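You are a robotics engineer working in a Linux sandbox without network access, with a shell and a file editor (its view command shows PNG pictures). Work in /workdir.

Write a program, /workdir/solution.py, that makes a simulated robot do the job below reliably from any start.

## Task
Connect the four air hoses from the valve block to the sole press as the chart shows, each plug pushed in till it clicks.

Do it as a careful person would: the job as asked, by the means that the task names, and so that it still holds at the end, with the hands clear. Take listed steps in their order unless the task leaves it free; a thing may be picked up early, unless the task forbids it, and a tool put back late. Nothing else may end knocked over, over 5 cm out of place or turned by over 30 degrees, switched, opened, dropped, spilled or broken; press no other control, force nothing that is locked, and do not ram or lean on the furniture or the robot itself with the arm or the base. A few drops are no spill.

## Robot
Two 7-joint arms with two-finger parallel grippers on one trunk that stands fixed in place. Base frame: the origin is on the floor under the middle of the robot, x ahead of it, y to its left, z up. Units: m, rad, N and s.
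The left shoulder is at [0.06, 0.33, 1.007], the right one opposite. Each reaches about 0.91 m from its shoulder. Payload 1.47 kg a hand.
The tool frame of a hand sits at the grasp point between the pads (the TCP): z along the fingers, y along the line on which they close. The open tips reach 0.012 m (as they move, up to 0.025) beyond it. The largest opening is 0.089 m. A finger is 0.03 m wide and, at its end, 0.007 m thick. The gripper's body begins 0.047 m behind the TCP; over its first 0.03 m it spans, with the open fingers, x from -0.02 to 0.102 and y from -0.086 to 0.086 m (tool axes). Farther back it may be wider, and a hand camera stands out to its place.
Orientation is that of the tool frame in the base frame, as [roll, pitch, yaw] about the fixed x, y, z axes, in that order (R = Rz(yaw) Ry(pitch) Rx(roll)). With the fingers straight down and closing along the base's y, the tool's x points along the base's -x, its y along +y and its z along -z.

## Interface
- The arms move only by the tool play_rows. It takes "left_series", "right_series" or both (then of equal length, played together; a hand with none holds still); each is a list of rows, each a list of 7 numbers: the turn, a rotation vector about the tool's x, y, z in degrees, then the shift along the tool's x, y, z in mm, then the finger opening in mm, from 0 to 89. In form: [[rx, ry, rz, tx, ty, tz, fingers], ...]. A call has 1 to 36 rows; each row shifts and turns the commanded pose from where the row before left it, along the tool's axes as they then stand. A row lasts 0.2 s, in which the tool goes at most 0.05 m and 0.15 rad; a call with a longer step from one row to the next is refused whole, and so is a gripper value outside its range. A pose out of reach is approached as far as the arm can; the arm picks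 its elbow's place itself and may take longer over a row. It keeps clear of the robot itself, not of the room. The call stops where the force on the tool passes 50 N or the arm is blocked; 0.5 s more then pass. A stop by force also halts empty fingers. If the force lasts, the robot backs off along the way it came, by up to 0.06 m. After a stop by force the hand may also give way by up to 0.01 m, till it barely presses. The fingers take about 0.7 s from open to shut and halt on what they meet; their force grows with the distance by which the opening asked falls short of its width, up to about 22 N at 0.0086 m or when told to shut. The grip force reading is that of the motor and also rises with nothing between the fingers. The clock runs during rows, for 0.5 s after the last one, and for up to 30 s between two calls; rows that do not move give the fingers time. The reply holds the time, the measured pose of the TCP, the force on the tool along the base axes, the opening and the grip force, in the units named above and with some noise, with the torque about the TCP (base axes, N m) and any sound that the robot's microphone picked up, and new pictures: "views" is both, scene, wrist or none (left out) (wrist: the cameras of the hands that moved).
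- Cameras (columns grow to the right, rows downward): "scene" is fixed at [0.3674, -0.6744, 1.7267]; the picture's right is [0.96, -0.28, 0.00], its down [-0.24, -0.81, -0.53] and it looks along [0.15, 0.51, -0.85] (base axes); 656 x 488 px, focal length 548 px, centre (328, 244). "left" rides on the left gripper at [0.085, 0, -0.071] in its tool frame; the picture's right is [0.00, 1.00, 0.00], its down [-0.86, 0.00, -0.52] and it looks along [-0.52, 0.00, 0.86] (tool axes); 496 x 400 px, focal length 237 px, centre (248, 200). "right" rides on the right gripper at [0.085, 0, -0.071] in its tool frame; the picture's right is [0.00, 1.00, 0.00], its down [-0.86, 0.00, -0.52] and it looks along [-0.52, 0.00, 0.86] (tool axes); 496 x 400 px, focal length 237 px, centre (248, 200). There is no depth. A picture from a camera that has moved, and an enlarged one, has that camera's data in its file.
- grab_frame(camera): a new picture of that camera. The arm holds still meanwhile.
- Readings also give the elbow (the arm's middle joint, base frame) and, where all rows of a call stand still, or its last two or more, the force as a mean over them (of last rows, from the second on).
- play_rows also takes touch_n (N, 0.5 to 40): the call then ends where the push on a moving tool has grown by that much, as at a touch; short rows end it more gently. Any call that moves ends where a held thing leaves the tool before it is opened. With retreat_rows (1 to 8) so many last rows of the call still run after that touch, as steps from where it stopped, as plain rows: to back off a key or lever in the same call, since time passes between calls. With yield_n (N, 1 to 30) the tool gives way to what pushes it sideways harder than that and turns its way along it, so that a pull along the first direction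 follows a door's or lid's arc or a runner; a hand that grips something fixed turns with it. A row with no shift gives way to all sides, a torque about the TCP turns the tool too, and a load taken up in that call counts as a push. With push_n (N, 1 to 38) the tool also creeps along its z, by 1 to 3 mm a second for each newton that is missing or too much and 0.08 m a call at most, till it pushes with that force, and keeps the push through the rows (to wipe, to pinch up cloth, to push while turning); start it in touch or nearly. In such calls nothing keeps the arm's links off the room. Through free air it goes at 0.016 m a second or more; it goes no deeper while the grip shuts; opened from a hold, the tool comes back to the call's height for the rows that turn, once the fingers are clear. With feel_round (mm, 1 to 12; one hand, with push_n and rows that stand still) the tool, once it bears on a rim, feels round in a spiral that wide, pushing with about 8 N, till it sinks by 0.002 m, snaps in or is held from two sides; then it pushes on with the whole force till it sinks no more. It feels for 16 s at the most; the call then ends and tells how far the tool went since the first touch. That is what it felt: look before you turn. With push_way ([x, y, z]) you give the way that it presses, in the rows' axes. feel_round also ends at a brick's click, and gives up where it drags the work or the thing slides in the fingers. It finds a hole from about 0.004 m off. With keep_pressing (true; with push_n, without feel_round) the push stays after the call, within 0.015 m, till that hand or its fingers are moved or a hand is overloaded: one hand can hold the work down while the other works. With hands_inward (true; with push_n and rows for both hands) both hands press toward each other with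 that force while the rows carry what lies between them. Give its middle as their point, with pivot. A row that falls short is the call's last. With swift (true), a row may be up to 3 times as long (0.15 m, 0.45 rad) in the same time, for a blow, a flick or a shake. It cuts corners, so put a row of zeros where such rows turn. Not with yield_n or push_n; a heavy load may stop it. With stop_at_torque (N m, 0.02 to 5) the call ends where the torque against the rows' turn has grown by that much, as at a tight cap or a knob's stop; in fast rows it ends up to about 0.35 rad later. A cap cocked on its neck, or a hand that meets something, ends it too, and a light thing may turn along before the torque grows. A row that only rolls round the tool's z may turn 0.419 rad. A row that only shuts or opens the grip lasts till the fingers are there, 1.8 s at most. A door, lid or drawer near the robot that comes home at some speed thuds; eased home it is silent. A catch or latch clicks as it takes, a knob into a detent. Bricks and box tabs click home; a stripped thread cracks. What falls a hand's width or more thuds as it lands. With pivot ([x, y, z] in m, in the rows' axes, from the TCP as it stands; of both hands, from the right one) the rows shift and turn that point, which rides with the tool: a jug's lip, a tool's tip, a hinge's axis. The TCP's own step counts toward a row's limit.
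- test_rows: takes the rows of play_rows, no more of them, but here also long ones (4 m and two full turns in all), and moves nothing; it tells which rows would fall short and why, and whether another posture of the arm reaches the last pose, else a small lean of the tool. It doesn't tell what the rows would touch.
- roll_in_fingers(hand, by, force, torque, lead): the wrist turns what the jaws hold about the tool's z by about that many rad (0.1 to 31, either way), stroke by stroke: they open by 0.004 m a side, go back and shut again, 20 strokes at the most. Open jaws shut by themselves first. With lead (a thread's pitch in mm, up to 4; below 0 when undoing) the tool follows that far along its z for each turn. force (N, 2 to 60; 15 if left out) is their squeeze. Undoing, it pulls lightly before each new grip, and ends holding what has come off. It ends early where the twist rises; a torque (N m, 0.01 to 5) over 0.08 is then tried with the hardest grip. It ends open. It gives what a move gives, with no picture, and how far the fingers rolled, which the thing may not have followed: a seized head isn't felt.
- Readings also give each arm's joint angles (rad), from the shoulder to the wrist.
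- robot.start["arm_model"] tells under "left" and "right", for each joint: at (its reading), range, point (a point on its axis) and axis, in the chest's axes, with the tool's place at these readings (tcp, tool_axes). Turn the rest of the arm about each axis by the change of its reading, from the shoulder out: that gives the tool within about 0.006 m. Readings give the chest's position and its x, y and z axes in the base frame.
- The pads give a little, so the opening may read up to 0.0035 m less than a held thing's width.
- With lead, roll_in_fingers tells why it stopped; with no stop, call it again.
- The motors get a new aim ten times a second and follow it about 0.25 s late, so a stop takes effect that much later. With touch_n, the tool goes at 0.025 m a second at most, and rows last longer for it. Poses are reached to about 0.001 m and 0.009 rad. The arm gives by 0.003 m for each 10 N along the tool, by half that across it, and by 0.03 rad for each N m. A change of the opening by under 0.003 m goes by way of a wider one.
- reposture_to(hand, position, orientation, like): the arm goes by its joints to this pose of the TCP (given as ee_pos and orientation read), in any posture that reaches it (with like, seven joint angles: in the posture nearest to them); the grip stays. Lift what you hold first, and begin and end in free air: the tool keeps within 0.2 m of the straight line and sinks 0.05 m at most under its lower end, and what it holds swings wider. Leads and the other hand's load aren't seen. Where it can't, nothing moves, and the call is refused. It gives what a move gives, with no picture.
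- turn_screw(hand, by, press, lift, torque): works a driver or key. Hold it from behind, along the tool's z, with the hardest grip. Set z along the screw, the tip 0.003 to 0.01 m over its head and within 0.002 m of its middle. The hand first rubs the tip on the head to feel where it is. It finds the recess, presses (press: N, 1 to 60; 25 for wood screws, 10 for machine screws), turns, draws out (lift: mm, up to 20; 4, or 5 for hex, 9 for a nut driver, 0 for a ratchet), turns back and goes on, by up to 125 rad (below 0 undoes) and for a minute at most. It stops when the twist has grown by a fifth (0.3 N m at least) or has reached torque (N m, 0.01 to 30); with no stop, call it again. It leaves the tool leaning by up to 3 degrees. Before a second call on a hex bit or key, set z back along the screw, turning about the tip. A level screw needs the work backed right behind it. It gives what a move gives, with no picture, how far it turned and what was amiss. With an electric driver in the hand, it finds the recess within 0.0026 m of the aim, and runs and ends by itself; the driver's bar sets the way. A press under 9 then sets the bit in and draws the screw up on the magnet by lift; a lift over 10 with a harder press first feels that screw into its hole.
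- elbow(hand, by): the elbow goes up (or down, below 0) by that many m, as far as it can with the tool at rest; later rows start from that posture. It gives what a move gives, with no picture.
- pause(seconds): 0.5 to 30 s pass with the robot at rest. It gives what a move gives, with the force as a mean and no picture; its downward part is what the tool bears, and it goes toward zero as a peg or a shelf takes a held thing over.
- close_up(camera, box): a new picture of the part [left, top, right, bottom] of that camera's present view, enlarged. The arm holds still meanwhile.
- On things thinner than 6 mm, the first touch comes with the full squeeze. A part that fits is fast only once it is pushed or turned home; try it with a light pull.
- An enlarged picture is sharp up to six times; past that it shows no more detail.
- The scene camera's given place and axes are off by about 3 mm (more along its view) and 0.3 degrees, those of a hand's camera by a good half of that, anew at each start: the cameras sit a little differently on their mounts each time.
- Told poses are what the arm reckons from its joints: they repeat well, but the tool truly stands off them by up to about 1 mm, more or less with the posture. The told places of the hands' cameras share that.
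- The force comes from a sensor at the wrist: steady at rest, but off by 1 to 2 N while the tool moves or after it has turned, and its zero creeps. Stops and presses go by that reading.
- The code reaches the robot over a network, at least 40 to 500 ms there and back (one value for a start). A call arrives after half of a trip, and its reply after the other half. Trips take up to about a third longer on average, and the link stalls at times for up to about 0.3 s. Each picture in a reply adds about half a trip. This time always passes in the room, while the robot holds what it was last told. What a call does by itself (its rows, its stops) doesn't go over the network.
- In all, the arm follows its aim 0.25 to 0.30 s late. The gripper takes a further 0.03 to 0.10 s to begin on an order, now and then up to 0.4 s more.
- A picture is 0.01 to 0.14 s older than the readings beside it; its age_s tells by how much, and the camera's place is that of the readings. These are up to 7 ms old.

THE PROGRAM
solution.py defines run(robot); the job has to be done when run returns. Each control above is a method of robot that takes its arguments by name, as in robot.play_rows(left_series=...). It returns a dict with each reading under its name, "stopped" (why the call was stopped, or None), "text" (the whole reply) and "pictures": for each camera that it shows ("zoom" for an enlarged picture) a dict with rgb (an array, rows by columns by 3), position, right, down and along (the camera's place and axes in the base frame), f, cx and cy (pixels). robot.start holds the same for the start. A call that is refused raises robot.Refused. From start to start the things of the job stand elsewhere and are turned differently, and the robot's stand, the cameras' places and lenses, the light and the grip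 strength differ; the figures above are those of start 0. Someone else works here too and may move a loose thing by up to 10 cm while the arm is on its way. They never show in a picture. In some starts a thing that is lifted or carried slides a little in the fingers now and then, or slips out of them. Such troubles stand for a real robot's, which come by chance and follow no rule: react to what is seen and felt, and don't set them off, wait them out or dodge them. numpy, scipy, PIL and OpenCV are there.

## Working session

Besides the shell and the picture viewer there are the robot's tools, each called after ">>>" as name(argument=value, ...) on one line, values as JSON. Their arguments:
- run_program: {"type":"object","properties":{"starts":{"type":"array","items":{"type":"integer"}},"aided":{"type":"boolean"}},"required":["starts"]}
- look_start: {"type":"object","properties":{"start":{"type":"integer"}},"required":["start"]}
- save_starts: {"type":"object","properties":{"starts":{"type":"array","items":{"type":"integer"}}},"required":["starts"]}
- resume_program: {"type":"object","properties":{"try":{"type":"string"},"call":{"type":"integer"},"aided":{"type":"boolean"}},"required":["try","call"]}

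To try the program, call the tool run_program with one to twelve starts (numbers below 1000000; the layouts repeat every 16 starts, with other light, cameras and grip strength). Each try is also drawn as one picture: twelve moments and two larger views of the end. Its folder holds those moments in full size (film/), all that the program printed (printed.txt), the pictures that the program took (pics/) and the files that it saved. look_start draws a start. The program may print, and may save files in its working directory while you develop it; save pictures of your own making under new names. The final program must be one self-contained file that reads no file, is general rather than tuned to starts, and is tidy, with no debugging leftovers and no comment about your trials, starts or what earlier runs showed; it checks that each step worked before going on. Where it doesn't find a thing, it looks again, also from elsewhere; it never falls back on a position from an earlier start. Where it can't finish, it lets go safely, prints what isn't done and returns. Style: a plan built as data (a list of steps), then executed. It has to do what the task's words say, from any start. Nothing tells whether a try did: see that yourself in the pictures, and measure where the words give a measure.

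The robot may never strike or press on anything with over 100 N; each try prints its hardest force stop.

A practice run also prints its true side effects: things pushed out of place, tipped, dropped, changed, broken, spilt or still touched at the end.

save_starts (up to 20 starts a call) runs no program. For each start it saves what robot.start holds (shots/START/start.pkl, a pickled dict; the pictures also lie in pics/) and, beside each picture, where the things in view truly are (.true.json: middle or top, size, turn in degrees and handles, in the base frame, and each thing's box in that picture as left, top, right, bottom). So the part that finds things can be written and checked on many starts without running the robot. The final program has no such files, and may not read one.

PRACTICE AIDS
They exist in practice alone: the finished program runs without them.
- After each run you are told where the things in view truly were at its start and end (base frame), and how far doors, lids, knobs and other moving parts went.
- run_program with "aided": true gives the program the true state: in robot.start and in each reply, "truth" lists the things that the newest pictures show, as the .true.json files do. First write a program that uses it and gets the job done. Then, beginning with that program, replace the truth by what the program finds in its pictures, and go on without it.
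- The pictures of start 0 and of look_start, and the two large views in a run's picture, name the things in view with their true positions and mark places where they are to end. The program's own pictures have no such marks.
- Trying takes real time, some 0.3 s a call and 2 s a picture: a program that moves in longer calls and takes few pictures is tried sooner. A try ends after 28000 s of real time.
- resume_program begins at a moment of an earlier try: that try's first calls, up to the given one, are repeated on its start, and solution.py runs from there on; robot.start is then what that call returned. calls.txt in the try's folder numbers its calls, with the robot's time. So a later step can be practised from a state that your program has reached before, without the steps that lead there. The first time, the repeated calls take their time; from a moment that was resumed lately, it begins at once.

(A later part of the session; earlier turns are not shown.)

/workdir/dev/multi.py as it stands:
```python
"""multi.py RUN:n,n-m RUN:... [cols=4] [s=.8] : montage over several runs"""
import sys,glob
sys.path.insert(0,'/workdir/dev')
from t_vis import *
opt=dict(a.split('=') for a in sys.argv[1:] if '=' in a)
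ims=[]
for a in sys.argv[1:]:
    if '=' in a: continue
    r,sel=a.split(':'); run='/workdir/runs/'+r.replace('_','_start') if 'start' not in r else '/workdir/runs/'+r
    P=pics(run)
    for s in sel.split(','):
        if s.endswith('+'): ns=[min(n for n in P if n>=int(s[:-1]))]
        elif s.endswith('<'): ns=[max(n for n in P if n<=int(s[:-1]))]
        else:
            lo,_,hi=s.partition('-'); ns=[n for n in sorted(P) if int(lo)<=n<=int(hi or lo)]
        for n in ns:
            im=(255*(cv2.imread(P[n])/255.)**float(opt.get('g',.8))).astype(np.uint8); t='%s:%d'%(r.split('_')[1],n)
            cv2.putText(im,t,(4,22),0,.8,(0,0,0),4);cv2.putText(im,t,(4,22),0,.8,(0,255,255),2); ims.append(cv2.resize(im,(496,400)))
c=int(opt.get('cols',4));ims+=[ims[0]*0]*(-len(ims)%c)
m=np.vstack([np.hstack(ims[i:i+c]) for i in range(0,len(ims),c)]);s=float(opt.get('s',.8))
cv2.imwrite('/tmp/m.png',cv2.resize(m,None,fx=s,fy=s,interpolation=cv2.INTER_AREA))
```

```bash
cd /workdir && cat dev/brief.sh; bash dev/brief.sh 017_start26 170 150
```

```text
#!/bin/bash
# brief.sh RUNGLOB : the notable lines of tries
for d in /workdir/runs/$1*; do echo "== $d"; grep -E "STEP|Setback|REFUSED|HEARD|stopped|False|None$|Not done|All four|No hose|calls|Trace|Error|crowded -> True|removals|short" $d/trace.txt | grep -vE "None HEARD snap \[\]|as much as was asked.* got  \[\]|crowded -> False|inspect ->" | cut -c1-${2:-170} | awk '/STEP/{printf "%s %s%s%s ", $1,$4,$5,""; nl=1; next} {if(nl)print ""; nl=0; print}' | head -${3:-40}; done
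== /workdir/runs/017_start26
#28 ('yellow','OUTER', #30 ('yellow','OUTER', 
  #41 t=61 removals -> [R(right c-1.1 l-88 s0), R(right c-1.1 l88 s0), R(right c-0.9 l-70 s0), R(right c-0.9 l70 s0)]
  #54 t=97 lay_down -> None
#58 ('yellow','OUTER', #101 ('yellow','4', #102 ('yellow','4', 
  #109 t=206 removals -> [R(right c-1.1 l-88 s0), R(right c-1.1 l88 s0), R(left c-1.1 l-88 s0), R(left c-1.1 l88 s0)]
  #122 t=244 lay_down -> None
#126 ('yellow','4', #165 ('blue','TOE', #200 ('blue','3', #237 ('red','2', #272 ('red','HEEL', 
Setback: another hose lies against the red plug.
#281 ('red','HEEL', 
  #288 t=590 removals -> [R(right c-0.8 l-88 s0), R(right c-0.8 l88 s0), R(right c-0.7 l-70 s0), R(right c-0.6 l-50 s0)]
Setback: the right fingers shut on nothing.
#305 ('red','HEEL', 
  #312 t=637 removals -> [R(right c-0.8 l-88 s0), R(right c-0.8 l88 s0), R(right c-0.7 l-70 s0), R(right c-0.6 l-50 s0)]
Setback: the red plug doesn't lie as it was seen.
#320 ('red','HEEL', 
  #327 t=672 removals -> [R(right c-0.8 l-88 s0), R(right c-0.8 l88 s0), R(right c-0.7 l-70 s0), R(right c-0.6 l-50 s0)]
Setback: the right fingers shut on nothing.
#344 ('red','HEEL', 
  #351 t=721 removals -> [R(right c-0.8 l-88 s0), R(right c-0.8 l88 s0), R(right c-0.7 l-70 s0), R(right c-0.6 l-50 s0)]
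Setback: the red plug doesn't lie as it was seen.
#359 ('red','HEEL', 
  #366 t=757 removals -> [R(right c-0.9 l-88 s0), R(right c-0.8 l88 s0), R(right c-0.7 l-70 s0), R(right c-0.6 l-50 s0)]
Setback: the red plug doesn't lie as it was seen.
#374 ('red','HEEL', 
  #381 t=792 removals -> [R(right c-0.8 l-88 s0), R(right c-0.8 l88 s0), R(right c-0.7 l-70 s0), R(right c-0.6 l-50 s0)]
Setback: the right fingers shut on nothing.
#398 ('red','HEEL', 
  #405 t=840 removals -> [R(right c-0.8 l-88 s0), R(right c-0.8 l88 s0), R(right c-0.7 l-70 s0), R(right c-0.6 l-50 s0)]
Setback: the right fingers shut on nothing.
#422 ('green','1', #461 ('green','INNER', #465 ('green','INNER', 
  #472 t=974 removals -> [R(right c-0.5 l-70 s0), R(right c-0.5 l70 s0), R(right c-0.5 l-70 s0), R(right c-0.4 l88 s0)]
  #485 t=1010 lay_down -> None
#489 ('green','INNER', #535 ('red','HEEL', 
  #577 t=1202 push -> False
  #596 t=1232 push -> False
  #602 t=1254 lay_down -> None
Setback: the red plug sits badly in the fingers.
#606 ('red','HEEL', 
  #610 t=1282 removals -> [R(right c-0.8 l-70 s0), R(left c-0.6 l88 s0), R(right c-0.5 l-70 s0), R(left c-0.5 l-70 s0)]
  #623 t=1320 lay_down -> None
#627 ('red','HEEL', 
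  #631 t=1345 removals -> [R(right c-0.7 l-70 s0), R(right c-0.4 l-70 s0), R(left c-0.4 l-70 s0), R(right c-0.3 l-88 s0)]
  #643 t=1382 lay_down -> None
#647 ('red','HEEL', 
  #651 t=1406 removals -> [R(right c-0.7 l-70 s0), R(right c-0.4 l-70 s0), R(left c-0.4 l-70 s0), R(right c-0.3 l-88 s0)]
  #664 t=1444 lay_down -> None
#678 ('red','HEEL', 
  #682 t=1496 removals -> [R(right c-0.7 l-70 s0), R(left c-0.5 l88 s0), R(right c-0.4 l-70 s0), R(left c-0.4 l-70 s0)]
  #695 t=1534 lay_down -> None
#699 ('red','HEEL', 
  #703 t=1559 removals -> [R(right c-0.7 l-70 s0), R(right c-0.4 l-70 s0), R(left c-0.4 l-70 s0), R(right c-0.3 l-88 s0)]
  #714 t=1593 lay_down -> None
#718 ('red','HEEL', 
  #722 t=1617 removals -> [R(right c-0.7 l-70 s0), R(left c-0.5 l88 s0), R(right c-0.4 l-70 s0), R(left c-0.4 l-70 s0)]
  #735 t=1654 lay_down -> None
Not done: red to HEEL.
calls 749 clock 1697.2 real 1456
```

```bash
cd /workdir && awk '/^#272/,/^#422/' runs/017_start26/trace.txt | cut -c1-220 | head -90; python dev/multi.py 017_26:272-320 cols=5 s=.7
```

```text
#272 t=553 STEP ('red', 'HEEL', '2')
  #273 t=553 find_plugs red -> [P([ 0.5606 -0.1387  0.7481] z=[-0.5   -0.866  0.   ] room 1.000)]
  #273 t=553 best_routes -> [R(right c5.5 l53 s210)]
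     supports [0.98]
  #276 t=562 measure_plug red -> P([ 0.5601 -0.1434  0.7489] z=[-0.409 -0.912  0.012] room 0.015)
     supports [0.97]
  #278 t=565 measure_plug red -> P([ 0.5597 -0.1438  0.748 ] z=[-0.406 -0.914  0.002] room 1.000)
Setback: another hose lies against the red plug.
#281 t=582 STEP ('red', 'HEEL', '2')
     supports [0.97]
  #284 t=586 measure_plug red -> P([ 0.5584 -0.1442  0.7504] z=[-0.411 -0.911  0.043] room 0.018)
  #285 t=590 find_plugs red -> [P([ 0.5584 -0.1442  0.7504] z=[-0.411 -0.911  0.043] room 0.018)]
  #288 t=590 rests -> [P([ 0.5288 -0.1091  0.747 ] z=[-0.149 -0.989 -0.   ]), P([ 0.5388 -0.1091  0.747 ] z=[-0.137 -0.991 -0.   ]), P([ 0.5088 -0.0891  0.747 ] z=[-0.186 -0.983 -0.   ])]
  #288 t=590 removals -> [R(right c-0.8 l-88 s0), R(right c-0.8 l88 s0), R(right c-0.7 l-70 s0), R(right c-0.6 l-50 s0)]
     supports [0.97]
  #291 t=598 measure_plug red -> P([ 0.5593 -0.1442  0.7481] z=[-0.404 -0.915  0.012] room 0.016)
     supports [0.73, 0.73, 0.73, 0.73, 0.63, 0.6, 0.72, 0.49, 0.58, 0.34, 0.36, 0.32, 0.39, 0.26, 0.36, 0.4, 0.7, 0.7, 0.73, 0.73, 0.73, 0.73, 0.51, 0.6, 0.63, 0.73, 0.73]
  #293 t=600 measure_plug red -> P([ 0.5599 -0.144   0.7476] z=[-0.408 -0.91   0.072] room 0.016)
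   #297 play_rows stopped in row 3 (right hand): the force on the tool changed by as much as was asked; the commanded pose now lies on the row's line, as far along as the tool got  []
   #298 play_rows stopped in row 3 (right hand): the force on the tool changed by as much as was asked; the commanded pose now lies on the row's line, as far along as the tool got  []
   #299 play_rows stopped in row 3 (right hand): the force on the tool changed by as much as was asked; the commanded pose now lies on the row's line, as far along as the tool got  []
   #301 grip right 0 [ 0.5606 -0.1423  0.7846] w 0.0 20.9 q [ 0.36  0.48  0.01  1.94 -0.05  0.74 -0.74]
Setback: the right fingers shut on nothing.
   #302 grip right 0.024 [ 0.5605 -0.1423  0.7847] w 0.0241 0.1 q [ 0.36  0.48  0.01  1.94 -0.05  0.74 -0.74]
#305 t=630 STEP ('red', 'HEEL', '2')
     supports [0.97]
  #308 t=633 measure_plug red -> P([ 0.5586 -0.1443  0.7493] z=[-0.409 -0.912  0.032] room 0.018)
  #309 t=637 find_plugs red -> [P([ 0.5586 -0.1443  0.7493] z=[-0.409 -0.912  0.032] room 0.018)]
  #312 t=637 rests -> [P([ 0.5288 -0.1091  0.747 ] z=[-0.149 -0.989 -0.   ]), P([ 0.5188 -0.1091  0.747 ] z=[-0.16  -0.987 -0.   ]), P([ 0.5088 -0.0891  0.747 ] z=[-0.186 -0.983 -0.   ])]
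  #312 t=637 removals -> [R(right c-0.8 l-88 s0), R(right c-0.8 l88 s0), R(right c-0.7 l-70 s0), R(right c-0.6 l-50 s0)]
     supports [0.97]
  #315 t=647 measure_plug red -> P([ 0.5595 -0.1439  0.7479] z=[-0.404 -0.915  0.011] room 0.017)
     supports [0.72, 0.72, 0.72, 0.72, 0.58, 0.61, 0.78, 0.45, 0.57, 0.37, 0.36, 0.35, 0.38, 0.34, 0.37, 0.66, 0.78, 0.71, 0.72, 0.72, 0.72, 0.68, 0.55, 0.5, 0.62, 0.55, 0.72]
  #317 t=649 measure_plug red -> P([ 0.5551 -0.1537  0.7451] z=[-0.192 -0.623 -0.758] room 0.020)
Setback: the red plug doesn't lie as it was seen.
#320 t=665 STEP ('red', 'HEEL', '2')
     supports [0.97]
  #323 t=669 measure_plug red -> P([ 0.5586 -0.1442  0.7493] z=[-0.411 -0.911  0.035] room 0.018)
  #324 t=672 find_plugs red -> [P([ 0.5586 -0.1442  0.7493] z=[-0.411 -0.911  0.035] room 0.018)]
  #327 t=672 rests -> [P([ 0.5288 -0.1091  0.747 ] z=[-0.149 -0.989 -0.   ]), P([ 0.5188 -0.1091  0.747 ] z=[-0.16  -0.987 -0.   ]), P([ 0.5088 -0.0891  0.747 ] z=[-0.186 -0.983 -0.   ])]
  #327 t=672 removals -> [R(right c-0.8 l-88 s0), R(right c-0.8 l88 s0), R(right c-0.7 l-70 s0), R(right c-0.6 l-50 s0)]
     supports [0.97]
  #330 t=682 measure_plug red -> P([ 0.5596 -0.144   0.748 ] z=[-0.41  -0.912  0.015] room 0.017)
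     supports [0.72, 0.72, 0.72, 0.72, 0.57, 0.6, 0.76, 0.49, 0.59, 0.36, 0.36, 0.34, 0.38, 0.3, 0.36, 0.43, 0.7, 0.7, 0.72, 0.72, 0.72, 0.72, 0.54, 0.67, 0.62, 0.72, 0.72]
  #332 t=684 measure_plug red -> P([ 0.5599 -0.1442  0.7479] z=[-0.408 -0.913  0.001] room 0.018)
   #336 play_rows stopped in row 4 (right hand): the force on the tool changed by as much as was asked; the commanded pose now lies on the row's line, as far along as the tool got  []
   #337 play_rows stopped in row 3 (right hand): the force on the tool changed by as much as was asked; the commanded pose now lies on the row's line, as far along as the tool got  []
   #338 play_rows stopped in row 3 (right hand): the force on the tool changed by as much as was asked; the commanded pose now lies on the row's line, as far along as the tool got  []
   #340 grip right 0 [ 0.5597 -0.144   0.7837] w 0.0 20.6 q [ 0.31  0.46  0.04  2.01  0.02  0.65 -0.83]
Setback: the right fingers shut on nothing.
   #341 grip right 0.024 [ 0.5594 -0.1439  0.784 ] w 0.0237 0.0 q [ 0.31  0.45  0.04  2.01  0.02  0.65 -0.83]
#344 t=714 STEP ('red', 'HEEL', '2')
     supports [0.97]
  #347 t=718 measure_plug red -> P([ 0.5583 -0.1443  0.7502] z=[-0.411 -0.911  0.042] room 0.017)
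  #348 t=721 find_plugs red -> [P([ 0.5583 -0.1443  0.7502] z=[-0.411 -0.911  0.042] room 0.017)]
  #351 t=721 rests -> [P([ 0.5288 -0.1091  0.747 ] z=[-0.149 -0.989 -0.   ]), P([ 0.5288 -0.1291  0.747 ] z=[-0.138 -0.99  -0.   ]), P([ 0.5088 -0.0891  0.747 ] z=[-0.186 -0.983 -0.   ])]
  #351 t=721 removals -> [R(right c-0.8 l-88 s0), R(right c-0.8 l88 s0), R(right c-0.7 l-70 s0), R(right c-0.6 l-50 s0)]
     supports [0.97]
  #354 t=731 measure_plug red -> P([ 0.5595 -0.144   0.7483] z=[-0.407 -0.913  0.014] room 0.014)
     supports [0.71, 0.71, 0.71, 0.71, 0.62, 0.71, 0.67, 0.46, 0.57, 0.33, 0.28, 0.26, 0.3, 0.28, 0.22, 0.84]
  #356 t=734 measure_plug red -> P([ 0.5565 -0.1525  0.7466] z=[-0.253 -0.609 -0.752] room 0.014)
Setback: the red plug doesn't lie as it was seen.
#359 t=750 STEP ('red', 'HEEL', '2')
     supports [0.97]
  #362 t=753 measure_plug red -> P([ 0.5584 -0.1441  0.7504] z=[-0.411 -0.911  0.042] room 0.017)
  #363 t=757 find_plugs red -> [P([ 0.5584 -0.1441  0.7504] z=[-0.411 -0.911  0.042] room 0.017)]
  #366 t=757 rests -> [P([ 0.5288 -0.1091  0.747 ] z=[-0.149 -0.989 -0.   ]), P([ 0.5288 -0.1291  0.747 ] z=[-0.138 -0.99  -0.   ]), P([ 0.5088 -0.0891  0.747 ] z=[-0.186 -0.983 -0.   ])]
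  #366 t=757 removals -> [R(right c-0.9 l-88 s0), R(right c-0.8 l88 s0), R(right c-0.7 l-70 s0), R(right c-0.6 l-50 s0)]
     supports [0.97]
  #369 t=766 measure_plug red -> P([ 0.5593 -0.1443  0.7478] z=[-0.407 -0.913  0.018] room 0.014)
     supports [0.73, 0.59, 0.73, 0.73, 0.64, 0.61, 0.69, 0.46, 0.58, 0.3, 0.28, 0.21, 0.35, 0.24, 0.22, 0.65, 0.68, 0.73, 0.73, 0.73, 0.73, 0.7, 0.72, 0.51, 0.62, 0.73, 0.73]
  #371 t=769 measure_plug red -> P([ 0.5534 -0.1573  0.7406] z=[-0.318 -0.58  -0.75 ] room 0.028)
Setback: the red plug doesn't lie as it was seen.
#374 t=785 STEP ('red', 'HEEL', '2')
     supports [0.97]
  #377 t=788 measure_plug red -> P([ 0.5588 -0.1439  0.7497] z=[-0.41  -0.911  0.036] room 0.017)
  #378 t=792 find_plugs red -> [P([ 0.5588 -0.1439  0.7497] z=[-0.41  -0.911  0.036] room 0.017)]
  #381 t=792 rests -> [P([ 0.5288 -0.1091  0.747 ] z=[-0.149 -0.989 -0.   ]), P([ 0.5288 -0.1291  0.747 ] z=[-0.138 -0.99  -0.   ]), P([ 0.5088 -0.0891  0.747 ] z=[-0.186 -0.983 -0.   ])]
  #381 t=792 removals -> [R(right c-0.8 l-88 s0), R(right c-0.8 l88 s0), R(right c-0.7 l-70 s0), R(right c-0.6 l-50 s0)]
     supports [0.97]
  #384 t=800 measure_plug red -> P([ 0.5595 -0.1443  0.7478] z=[-0.408 -0.913  0.017] room 0.014)
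     supports [0.73, 0.73, 0.73, 0.73, 0.63, 0.73, 0.6, 0.53, 0.57, 0.32, 0.32, 0.25, 0.27, 0.27, 0.4, 0.58, 0.69, 0.7, 0.57, 0.73, 0.6, 0.73, 0.62, 0.6, 0.62, 0.57, 0.73]
  #386 t=803 measure_plug red -> P([ 0.56   -0.1435  0.748 ] z=[-0.408 -0.911  0.068] room 0.015)
   #390 play_rows stopped in row 3 (right hand): the force on the tool changed by as much as was asked; the commanded pose now lies on the row's line, as far along as the tool got  []
   #391 play_rows stopped in row 3 (right hand): the force on the tool changed by as much as was asked; the commanded pose now lies on the row's line, as far along as the tool got  []
   #392 play_rows stopped in row 3 (right hand): the force on the tool changed by as much as was asked; the commanded pose now lies on the row's line, as far along as the tool got  []
   #394 grip right 0 [ 0.5605 -0.1421  0.7846] w 0.0 22.9 q [ 0.39  0.48 -0.02  1.95 -0.02  0.74 -0.77]
Setback: the right fingers shut on nothing.
   #395 grip right 0.024 [ 0.5605 -0.1421  0.7846] w 0.0241 0.1 q [ 0.39  0.48 -0.02  1.95 -0.02  0.74 -0.77]
#398 t=833 STEP ('red', 'HEEL', '2')
```

View /tmp/m.png

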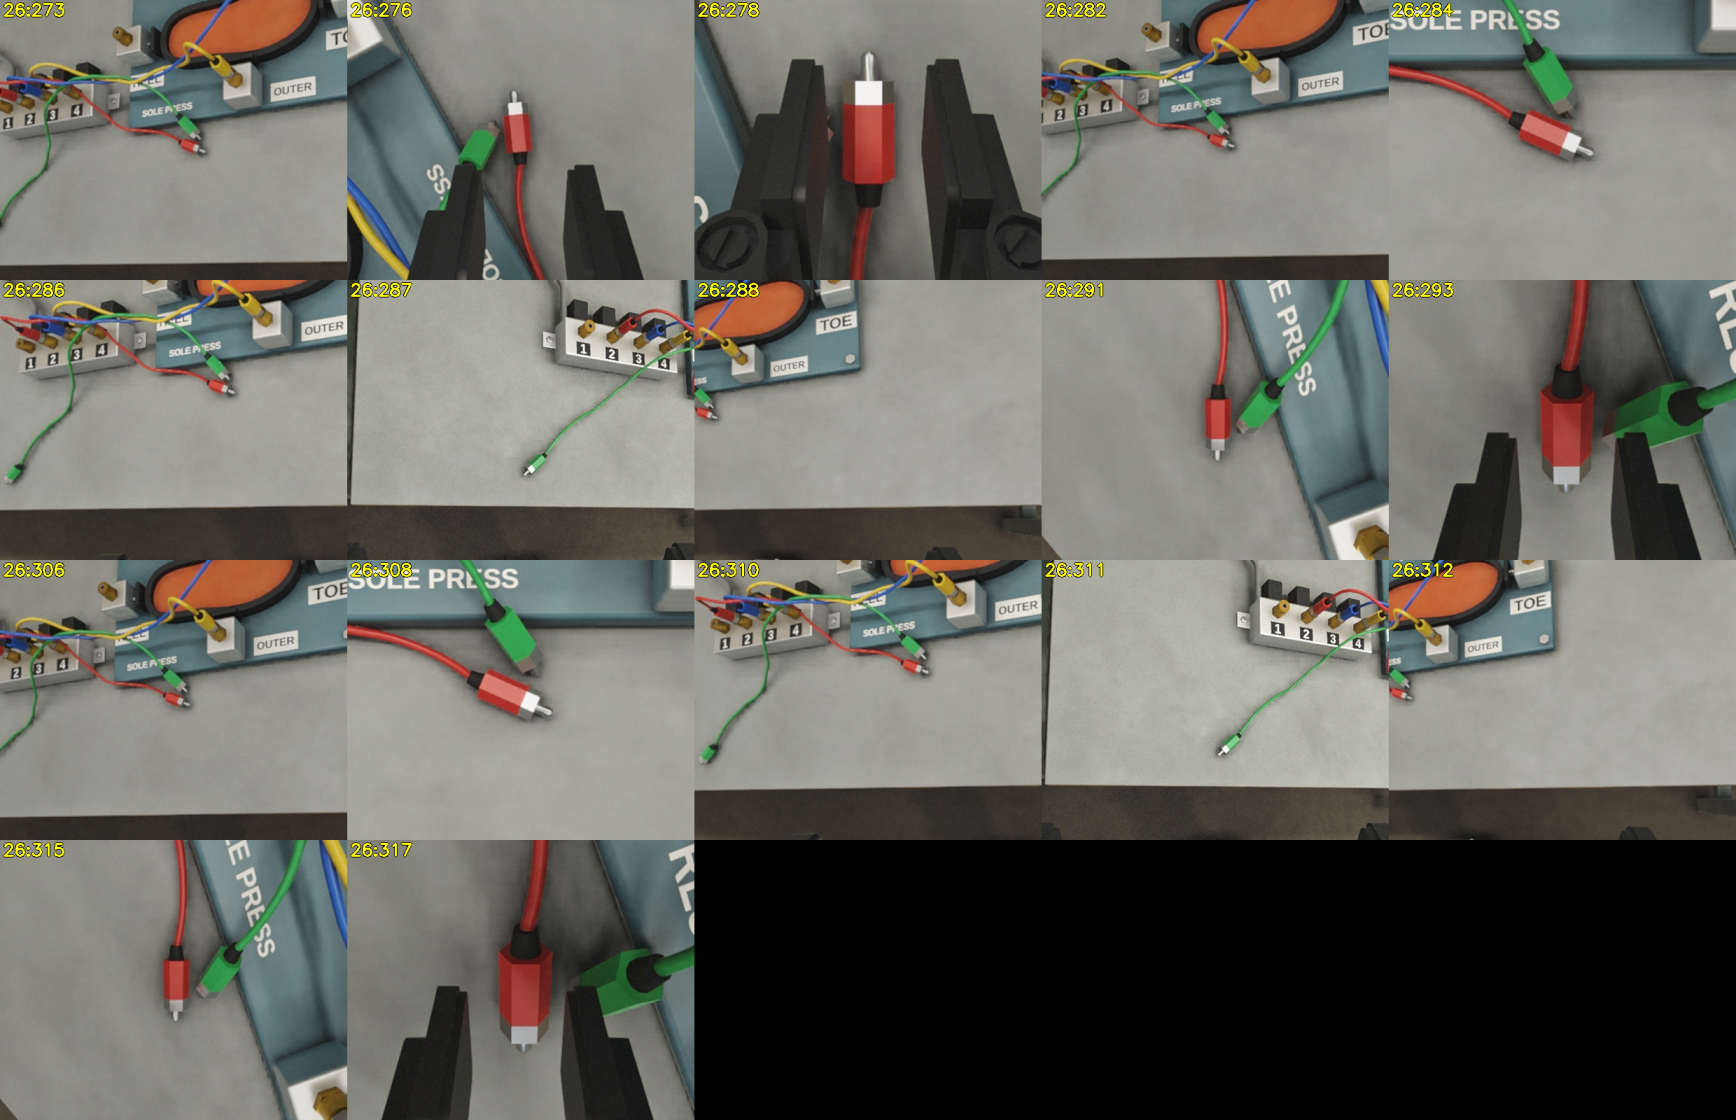

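```bash
cd /workdir && awk '/^#535/,/^#678/' runs/017_start26/trace.txt | cut -c1-200 | head -120; python dev/multi.py 017_26:535-650 cols=5 s=.7
```

```text
#535 t=1128 STEP ('red', 'HEEL', '2')
     supports [0.96]
  #538 t=1132 measure_plug red -> P([ 0.56   -0.151   0.7493] z=[-0.388 -0.921  0.04 ] room 1.000)
  #539 t=1136 find_plugs red -> [P([ 0.56   -0.151   0.7493] z=[-0.388 -0.921  0.04 ] room 1.000)]
  #539 t=1136 best_routes -> [R(right c5.2 l53 s270)]
     supports [0.96]
  #542 t=1144 measure_plug red -> P([ 0.5609 -0.1499  0.7478] z=[-0.386 -0.922  0.015] room 1.000)
     supports [0.97]
  #544 t=1147 measure_plug red -> P([ 0.5611 -0.1506  0.7478] z=[-0.384 -0.923  0.005] room 1.000)
   #548 play_rows stopped in row 15 (right hand): the force on the tool changed by as much as was asked; the commanded pose now lies on the row's line, as far along as the tool got  []
   #550 grip right 0 [ 0.5614 -0.15    0.7701] w 0.0159 28.3 q [ 0.57  0.89 -0.09  1.34 -0.32  1.46  2.59]
     supports [0.95]
  #551 t=1159 measure_held -> P([-0.0126  0.0007  0.018 ] z=[0.8   0.008 0.6  ])
     supports [0.93]
  #555 t=1167 measure_held -> P([-0.0136  0.0003  0.019 ] z=[0.815 0.006 0.58 ])
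     socket [ 0.7113 -0.0662  0.812 ] 0.46
     supports [0.94]
  #557 t=1169 measure_held -> P([-0.0135  0.0009  0.019 ] z=[0.809 0.003 0.588])
     socket [ 0.7117 -0.0659  0.8118] 0.43
  #557 t=1169 line_up -> [[ 0.7113 -0.0661  0.8118], P([-0.0135  0.0009  0.019 ] z=[0.809 0.003 0.588])]
      aim-pose [ 0.4 -0.2 -0.7] pos [ 0.6905 -0.0753  0.843 ] F [0.86 0.   0.3 ] w 0.0159 28.0
      aim-pose [ 0.3 -0.  -3. ] pos [ 0.6906 -0.0755  0.8403] F [-0.84 -0.41  2.88] w 0.0159 27.8
      aim-pose [-0.5 -0.4 -4.3] pos [ 0.6904 -0.0754  0.8401] F [ 0.1  -0.39  4.31] w 0.0159 27.9
      aim-pose [-1.  -0.6 -5.7] pos [ 0.6903 -0.0755  0.84  ] F [0.51 0.52 4.99] w 0.0159 28.1
      aim-pose [-0.1 -0.6 -4.6] pos [ 0.6889 -0.0755  0.8374] F [0.68 0.6  5.38] w 0.0159 28.2
      aim-pose [-0.7 -0.6 -6.4] pos [ 0.6889 -0.0755  0.837 ] F [0.51 0.59 6.22] w 0.0159 27.6
      aim-pose [-1.  -0.9 -7.8] pos [ 0.6885 -0.0752  0.8362] F [0.73 0.36 7.66] w 0.0159 27.8
      aim-pose [-1.3 -0.8 -9.4] pos [ 0.6882 -0.0754  0.8356] F [-0.19 -0.64 10.03] w 0.0159 27.6
      aim-pose [ -2.1  -1.3 -11.2] pos [ 0.6881 -0.0754  0.8352] F [ 1.72  0.39 10.8 ] w 0.0159 28.2
      aim-pose [ -2.6  -1.3 -13.3] pos [ 0.6883 -0.0755  0.8351] F [ 0.45 -0.06 12.9 ] w 0.0159 28.4
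      aim-pose [ -3.2  -1.5 -15.1] pos [ 0.6882 -0.0755  0.8347] F [-0.88 -0.64 15.34] w 0.0159 27.8
      aim-pose [ -4.2  -2.2 -17.1] pos [ 0.6881 -0.0752  0.8345] F [ 0.77 -0.15 17.15] w 0.0159 27.7
      aim-pose [ -4.6  -2.5 -19.1] pos [ 0.6879 -0.0752  0.8343] F [ 1.52 -0.26 18.82] w 0.0159 27.3
      aim-pose [ -4.4  -2.6 -20.7] pos [ 0.6874 -0.0754  0.8337] F [ 0.98  0.37 20.72] w 0.0159 28.6
      aim-pose [ -4.5  -2.5 -22.1] pos [ 0.687  -0.0756  0.8329] F [-0.58 -0.04 23.2 ] w 0.0159 27.8
      aim-pose [-1.1 -1.  -7.2] pos [ 0.6874 -0.0754  0.8341] F [1.49 0.09 8.09] w 0.0159 28.1
      aim-pose [ 0.2 -0.5 -2.2] pos [ 0.6877 -0.0753  0.8345] F [ 0.12 -0.07  2.67] w 0.0159 28.3
  #577 t=1202 push -> False
     supports [0.92]
  #578 t=1202 measure_held -> P([-0.0137  0.0007  0.018 ] z=[0.815 0.003 0.579])
   #579 grip right 0.024 [ 0.6879 -0.0751  0.8324] w 0.0237 0.1 q [ 0.18  0.72  0.33  2.02  0.36 -0.57  2.7 ]
   #583 grip right 0 [ 0.689  -0.0741  0.8354] w 0.0163 27.7 q [ 0.19  0.72  0.33  2.02  0.38 -0.58  2.7 ]
      aim-pose [ 0.4  0.3 -0.7] pos [ 0.6889 -0.0741  0.8353] F [ 2.08 -1.58  1.2 ] w 0.0163 28.0
      aim-pose [ 0.4  0.3 -3.7] pos [ 0.6889 -0.0741  0.8353] F [-0.93 -3.01  4.97] w 0.0159 27.3
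      aim-pose [-1.  -0.4 -5.7] pos [ 0.6887 -0.0742  0.8351] F [ 2.01 -2.07  6.67] w 0.0159 28.0
      aim-pose [-1.5 -0.7 -7.8] pos [ 0.6886 -0.0743  0.835 ] F [ 2.06 -1.18  8.46] w 0.0159 28.0
      aim-pose [-1.9 -0.6 -9.9] pos [ 0.6885 -0.0744  0.8349] F [ 0.87 -1.66 10.92] w 0.0159 28.0
      aim-pose [ -2.9  -0.9 -11.8] pos [ 0.6885 -0.0744  0.8346] F [ 1.55 -1.84 12.7 ] w 0.0159 27.8
      aim-pose [ -3.5  -1.  -13.7] pos [ 0.6884 -0.0746  0.8343] F [ 2.52 -1.16 13.93] w 0.0159 28.2
      aim-pose [ -3.9  -1.  -15.5] pos [ 0.6884 -0.0747  0.8339] F [ 1.74 -1.87 16.44] w 0.0159 27.6
      aim-pose [ -4.5  -1.3 -17.5] pos [ 0.6883 -0.0747  0.8337] F [ 2.04 -2.45 18.9 ] w 0.0159 28.3
      aim-pose [ -5.   -1.7 -19.5] pos [ 0.6882 -0.0748  0.8335] F [ 1.78 -1.56 20.87] w 0.0159 28.1
      aim-pose [ -5.2  -1.7 -21.8] pos [ 0.6878 -0.075   0.8336] F [ 0.54 -2.08 23.13] w 0.0159 27.8
      aim-pose [-2.4 -0.4 -6.9] pos [ 0.6886 -0.0748  0.8341] F [ 4.69 -0.83  6.8 ] w 0.0159 28.0
      aim-pose [-0.9  0.1 -3.3] pos [ 0.6889 -0.0747  0.8344] F [ 2.21 -1.34  3.48] w 0.0159 28.1
  #596 t=1232 push -> False
     supports [0.74, 0.74, 0.55, 0.36, 0.33, 0.64, 0.74, 0.73, 0.74, 0.15, 0.11, 0.27, 0.28, 0.24, 0.23, 0.12, 0.12, 0.13, 0.17, 0.13, 0.26, 0.17, 0.11, 0.18, 0.39, 0.43, 0.37]
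  #597 t=1232 measure_held -> P([-0.012   0.0001  0.0168] z=[0.799 0.    0.602])
  #597 t=1232 push_home -> jammed
     supports [0.94]
  #600 t=1236 measure_held -> P([-0.0128 -0.0001  0.0172] z=[ 0.81  -0.006  0.586])
     socket [ 0.7117 -0.0661  0.8122] 0.67
   #602 play_rows stopped in row 25 (right hand): the force on the tool changed by as much as was asked; the commanded pose now lies on the row's line, as far along as the tool got  []
  #602 t=1254 lay_down -> None
Setback: the red plug sits badly in the fingers.
   #603 grip right 0.024 [ 0.5615 -0.1487  0.7691] w 0.0237 0.1 q [ 0.66  0.89 -0.21  1.35 -0.24  1.43  2.54]
#606 t=1274 STEP ('red', 'HEEL', '2')
     supports [0.96]
  #609 t=1278 measure_plug red -> P([ 0.5315 -0.1206  0.7491] z=[-0.999 -0.039  0.031] room 1.000)
  #610 t=1282 find_plugs red -> [P([ 0.5315 -0.1206  0.7491] z=[-0.999 -0.039  0.031] room 1.000)]
  #610 t=1282 best_routes -> []
  #610 t=1282 rests -> [P([ 0.5388 -0.1091  0.747 ] z=[-0.137 -0.991 -0.   ]), P([ 0.5188 -0.0891  0.747 ] z=[-0.174 -0.985 -0.   ]), P([ 0.5388 -0.0891  0.747 ] z=[-0.149 -0.989 -0.   ])]
  #610 t=1282 removals -> [R(right c-0.8 l-70 s0), R(left c-0.6 l88 s0), R(right c-0.5 l-70 s0), R(left c-0.5 l-70 s0)]
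     supports [0.96]
  #613 t=1290 measure_plug red -> P([ 0.5323 -0.1207  0.747 ] z=[-0.998 -0.039  0.044] room 1.000)
     supports [0.79, 0.76, 0.79, 0.79, 0.79, 0.76, 0.78, 0.6, 0.58, 0.37, 0.33, 0.37, 0.26, 0.28, 0.23, 0.32, 0.34, 0.33, 0.67, 0.61, 0.62, 0.62, 0.52, 0.3, 0.63, 0.61, 0.62]
  #615 t=1293 measure_plug red -> P([ 0.5327 -0.1207  0.7479] z=[-0.999 -0.038  0.009] room 1.000)
   #619 play_rows stopped in row 15 (right hand): the force on the tool changed by as much as was asked; the commanded pose now lies on the row's line, as far along as the tool got  []
   #621 grip right 0 [ 0.5325 -0.1212  0.7693] w 0.0159 27.7 q [ 0.5   0.38 -0.1   2.31 -0.51  0.16  0.86]
   #623 play_rows stopped in row 25 (right hand): the force on the tool changed by as much as was asked; the commanded pose now lies on the row's line, as far along as the tool got  []
  #623 t=1320 lay_down -> None
  #623 t=1320 lay_aside -> True
   #624 grip right 0.024 [ 0.5389 -0.1096  0.7695] w 0.0244 1.4 q [-0.16  0.5   0.52  2.16  0.2   0.41 -1.32]
#627 t=1337 STEP ('red', 'HEEL', '2')
     supports [0.96]
  #630 t=1341 measure_plug red -> P([ 0.5334 -0.1237  0.7491] z=[-0.993 -0.112  0.034] room 1.000)
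  #631 t=1345 find_plugs red -> [P([ 0.5334 -0.1237  0.7491] z=[-0.993 -0.112  0.034] room 1.000)]
  #631 t=1345 best_routes -> []
  #631 t=1345 rests -> [P([ 0.5388 -0.1091  0.747 ] z=[-0.137 -0.991 -0.   ]), P([ 0.5188 -0.0891  0.747 ] z=[-0.174 -0.985 -0.   ]), P([ 0.5488 -0.1091  0.747 ] z=[-0.125 -0.992 -0.   ])]
  #631 t=1345 removals -> [R(right c-0.7 l-70 s0), R(right c-0.4 l-70 s0), R(left c-0.4 l-70 s0), R(right c-0.3 l-88 s0)]
     supports [0.95]
  #634 t=1353 measure_plug red -> P([ 0.5339 -0.1236  0.7472] z=[-0.992 -0.114  0.049] room 1.000)
     supports [0.78, 0.78, 0.78, 0.79, 0.78, 0.75, 0.78, 0.54, 0.59, 0.35, 0.36, 0.33, 0.26, 0.25, 0.33, 0.3, 0.33, 0.31, 0.61, 0.61, 0.62, 0.71, 0.5, 0.35, 0.64, 0.61, 0.64]
  #636 t=1356 measure_plug red -> P([ 0.5341 -0.124   0.7475] z=[-0.993 -0.113  0.013] room 1.000)
   #639 play_rows stopped in row 15 (right hand): the force on the tool changed by as much as was asked; the commanded pose now lies on the row's line, as far along as the tool got  []
   #641 grip right 0 [ 0.5341 -0.1237  0.7697] w 0.0159 27.7 q [ 0.52  0.38 -0.13  2.33 -0.41  0.13  0.7 ]
   #643 play_rows stopped in row 25 (right hand): the force on the tool changed by as much as was asked; the commanded pose now lies on the row's line, as far along as the tool got  []
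  #643 t=1382 lay_down -> None
  #643 t=1382 lay_aside -> True
   #644 grip right 0.024 [ 0.5391 -0.1095  0.7701] w 0.0241 0.6 q [-0.11  0.48  0.48  2.17  0.26  0.4  -1.37]
#647 t=1399 STEP ('red', 'HEEL', '2')
     supports [0.96]
  #650 t=1403 measure_plug red -> P([ 0.5337 -0.1241  0.7488] z=[-0.99  -0.134  0.035] room 1.000)
  #651 t=1406 find_plugs red -> [P([ 0.5337 -0.1241  0.7488] z=[-0.99  -0.134  0.035] room 1.000)]
  #651 t=1406 best_routes -> []
  #651 t=1406 rests -> [P([ 0.5388 -0.1091  0.747 ] z=[-0.137 -0.991 -0.   ]), P([ 0.5188 -0.0891  0.747 ] z=[-0.174 -0.985 -0.   ]), P([ 0.5288 -0.0891  0.747 ] z=[-0.161 -0.987 -0.   ])]
  #651 t=1406 removals -> [R(right c-0.7 l-70 s0), R(right c-0.4 l-70 s0), R(left c-0.4 l-70 s0), R(right c-0.3 l-88 s0)]
     supports [0.97]
  #654 t=1415 measure_plug red -> P([ 0.5347 -0.1243  0.7477] z=[-0.991 -0.134  0.026] room 1.000)
     supports [0.8, 0.8, 0.81, 0.8, 0.8, 0.79, 0.81, 0.61, 0.62, 0.37, 0.34, 0.39, 0.38, 0.42, 0.37, 0.32, 0.29, 0.31, 0.81, 0.62, 0.64, 0.71, 0.34, 0.33, 0.62, 0.62, 0.63]
  #656 t=1418 measure_plug red -> P([ 0.535  -0.1246  0.7475] z=[-0.991 -0.133  0.011] room 1.000)
   #660 play_rows stopped in row 15 (right hand): the force on the tool changed by as much as was asked; the commanded pose now lies on the row's line, as far along as the tool got  []
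   #662 grip right 0 [ 0.5349 -0.1247  0.7698] w 0.0159 28.0 q [ 0.5   0.38 -0.12  2.33 -0.42  0.1   0.67]
   #664 play_rows stopped in row 25 (right hand): the force on the tool changed by as much as was asked; the commanded pose now lies on the row's line, as far along as the tool got  []
  #664 t=1444 lay_down -> None
  #664 t=1444 lay_aside -> True
   #665 grip right 0.024 [ 0.539  -0.109   0.7698] w 0.0237 0.1 q [-0.11  0.48  0.48  2.16  0.24  0.4  -1.34]
  #677 t=1483 inspect -> None
#678 t=1488 STEP ('red', 'HEEL', '2')
```

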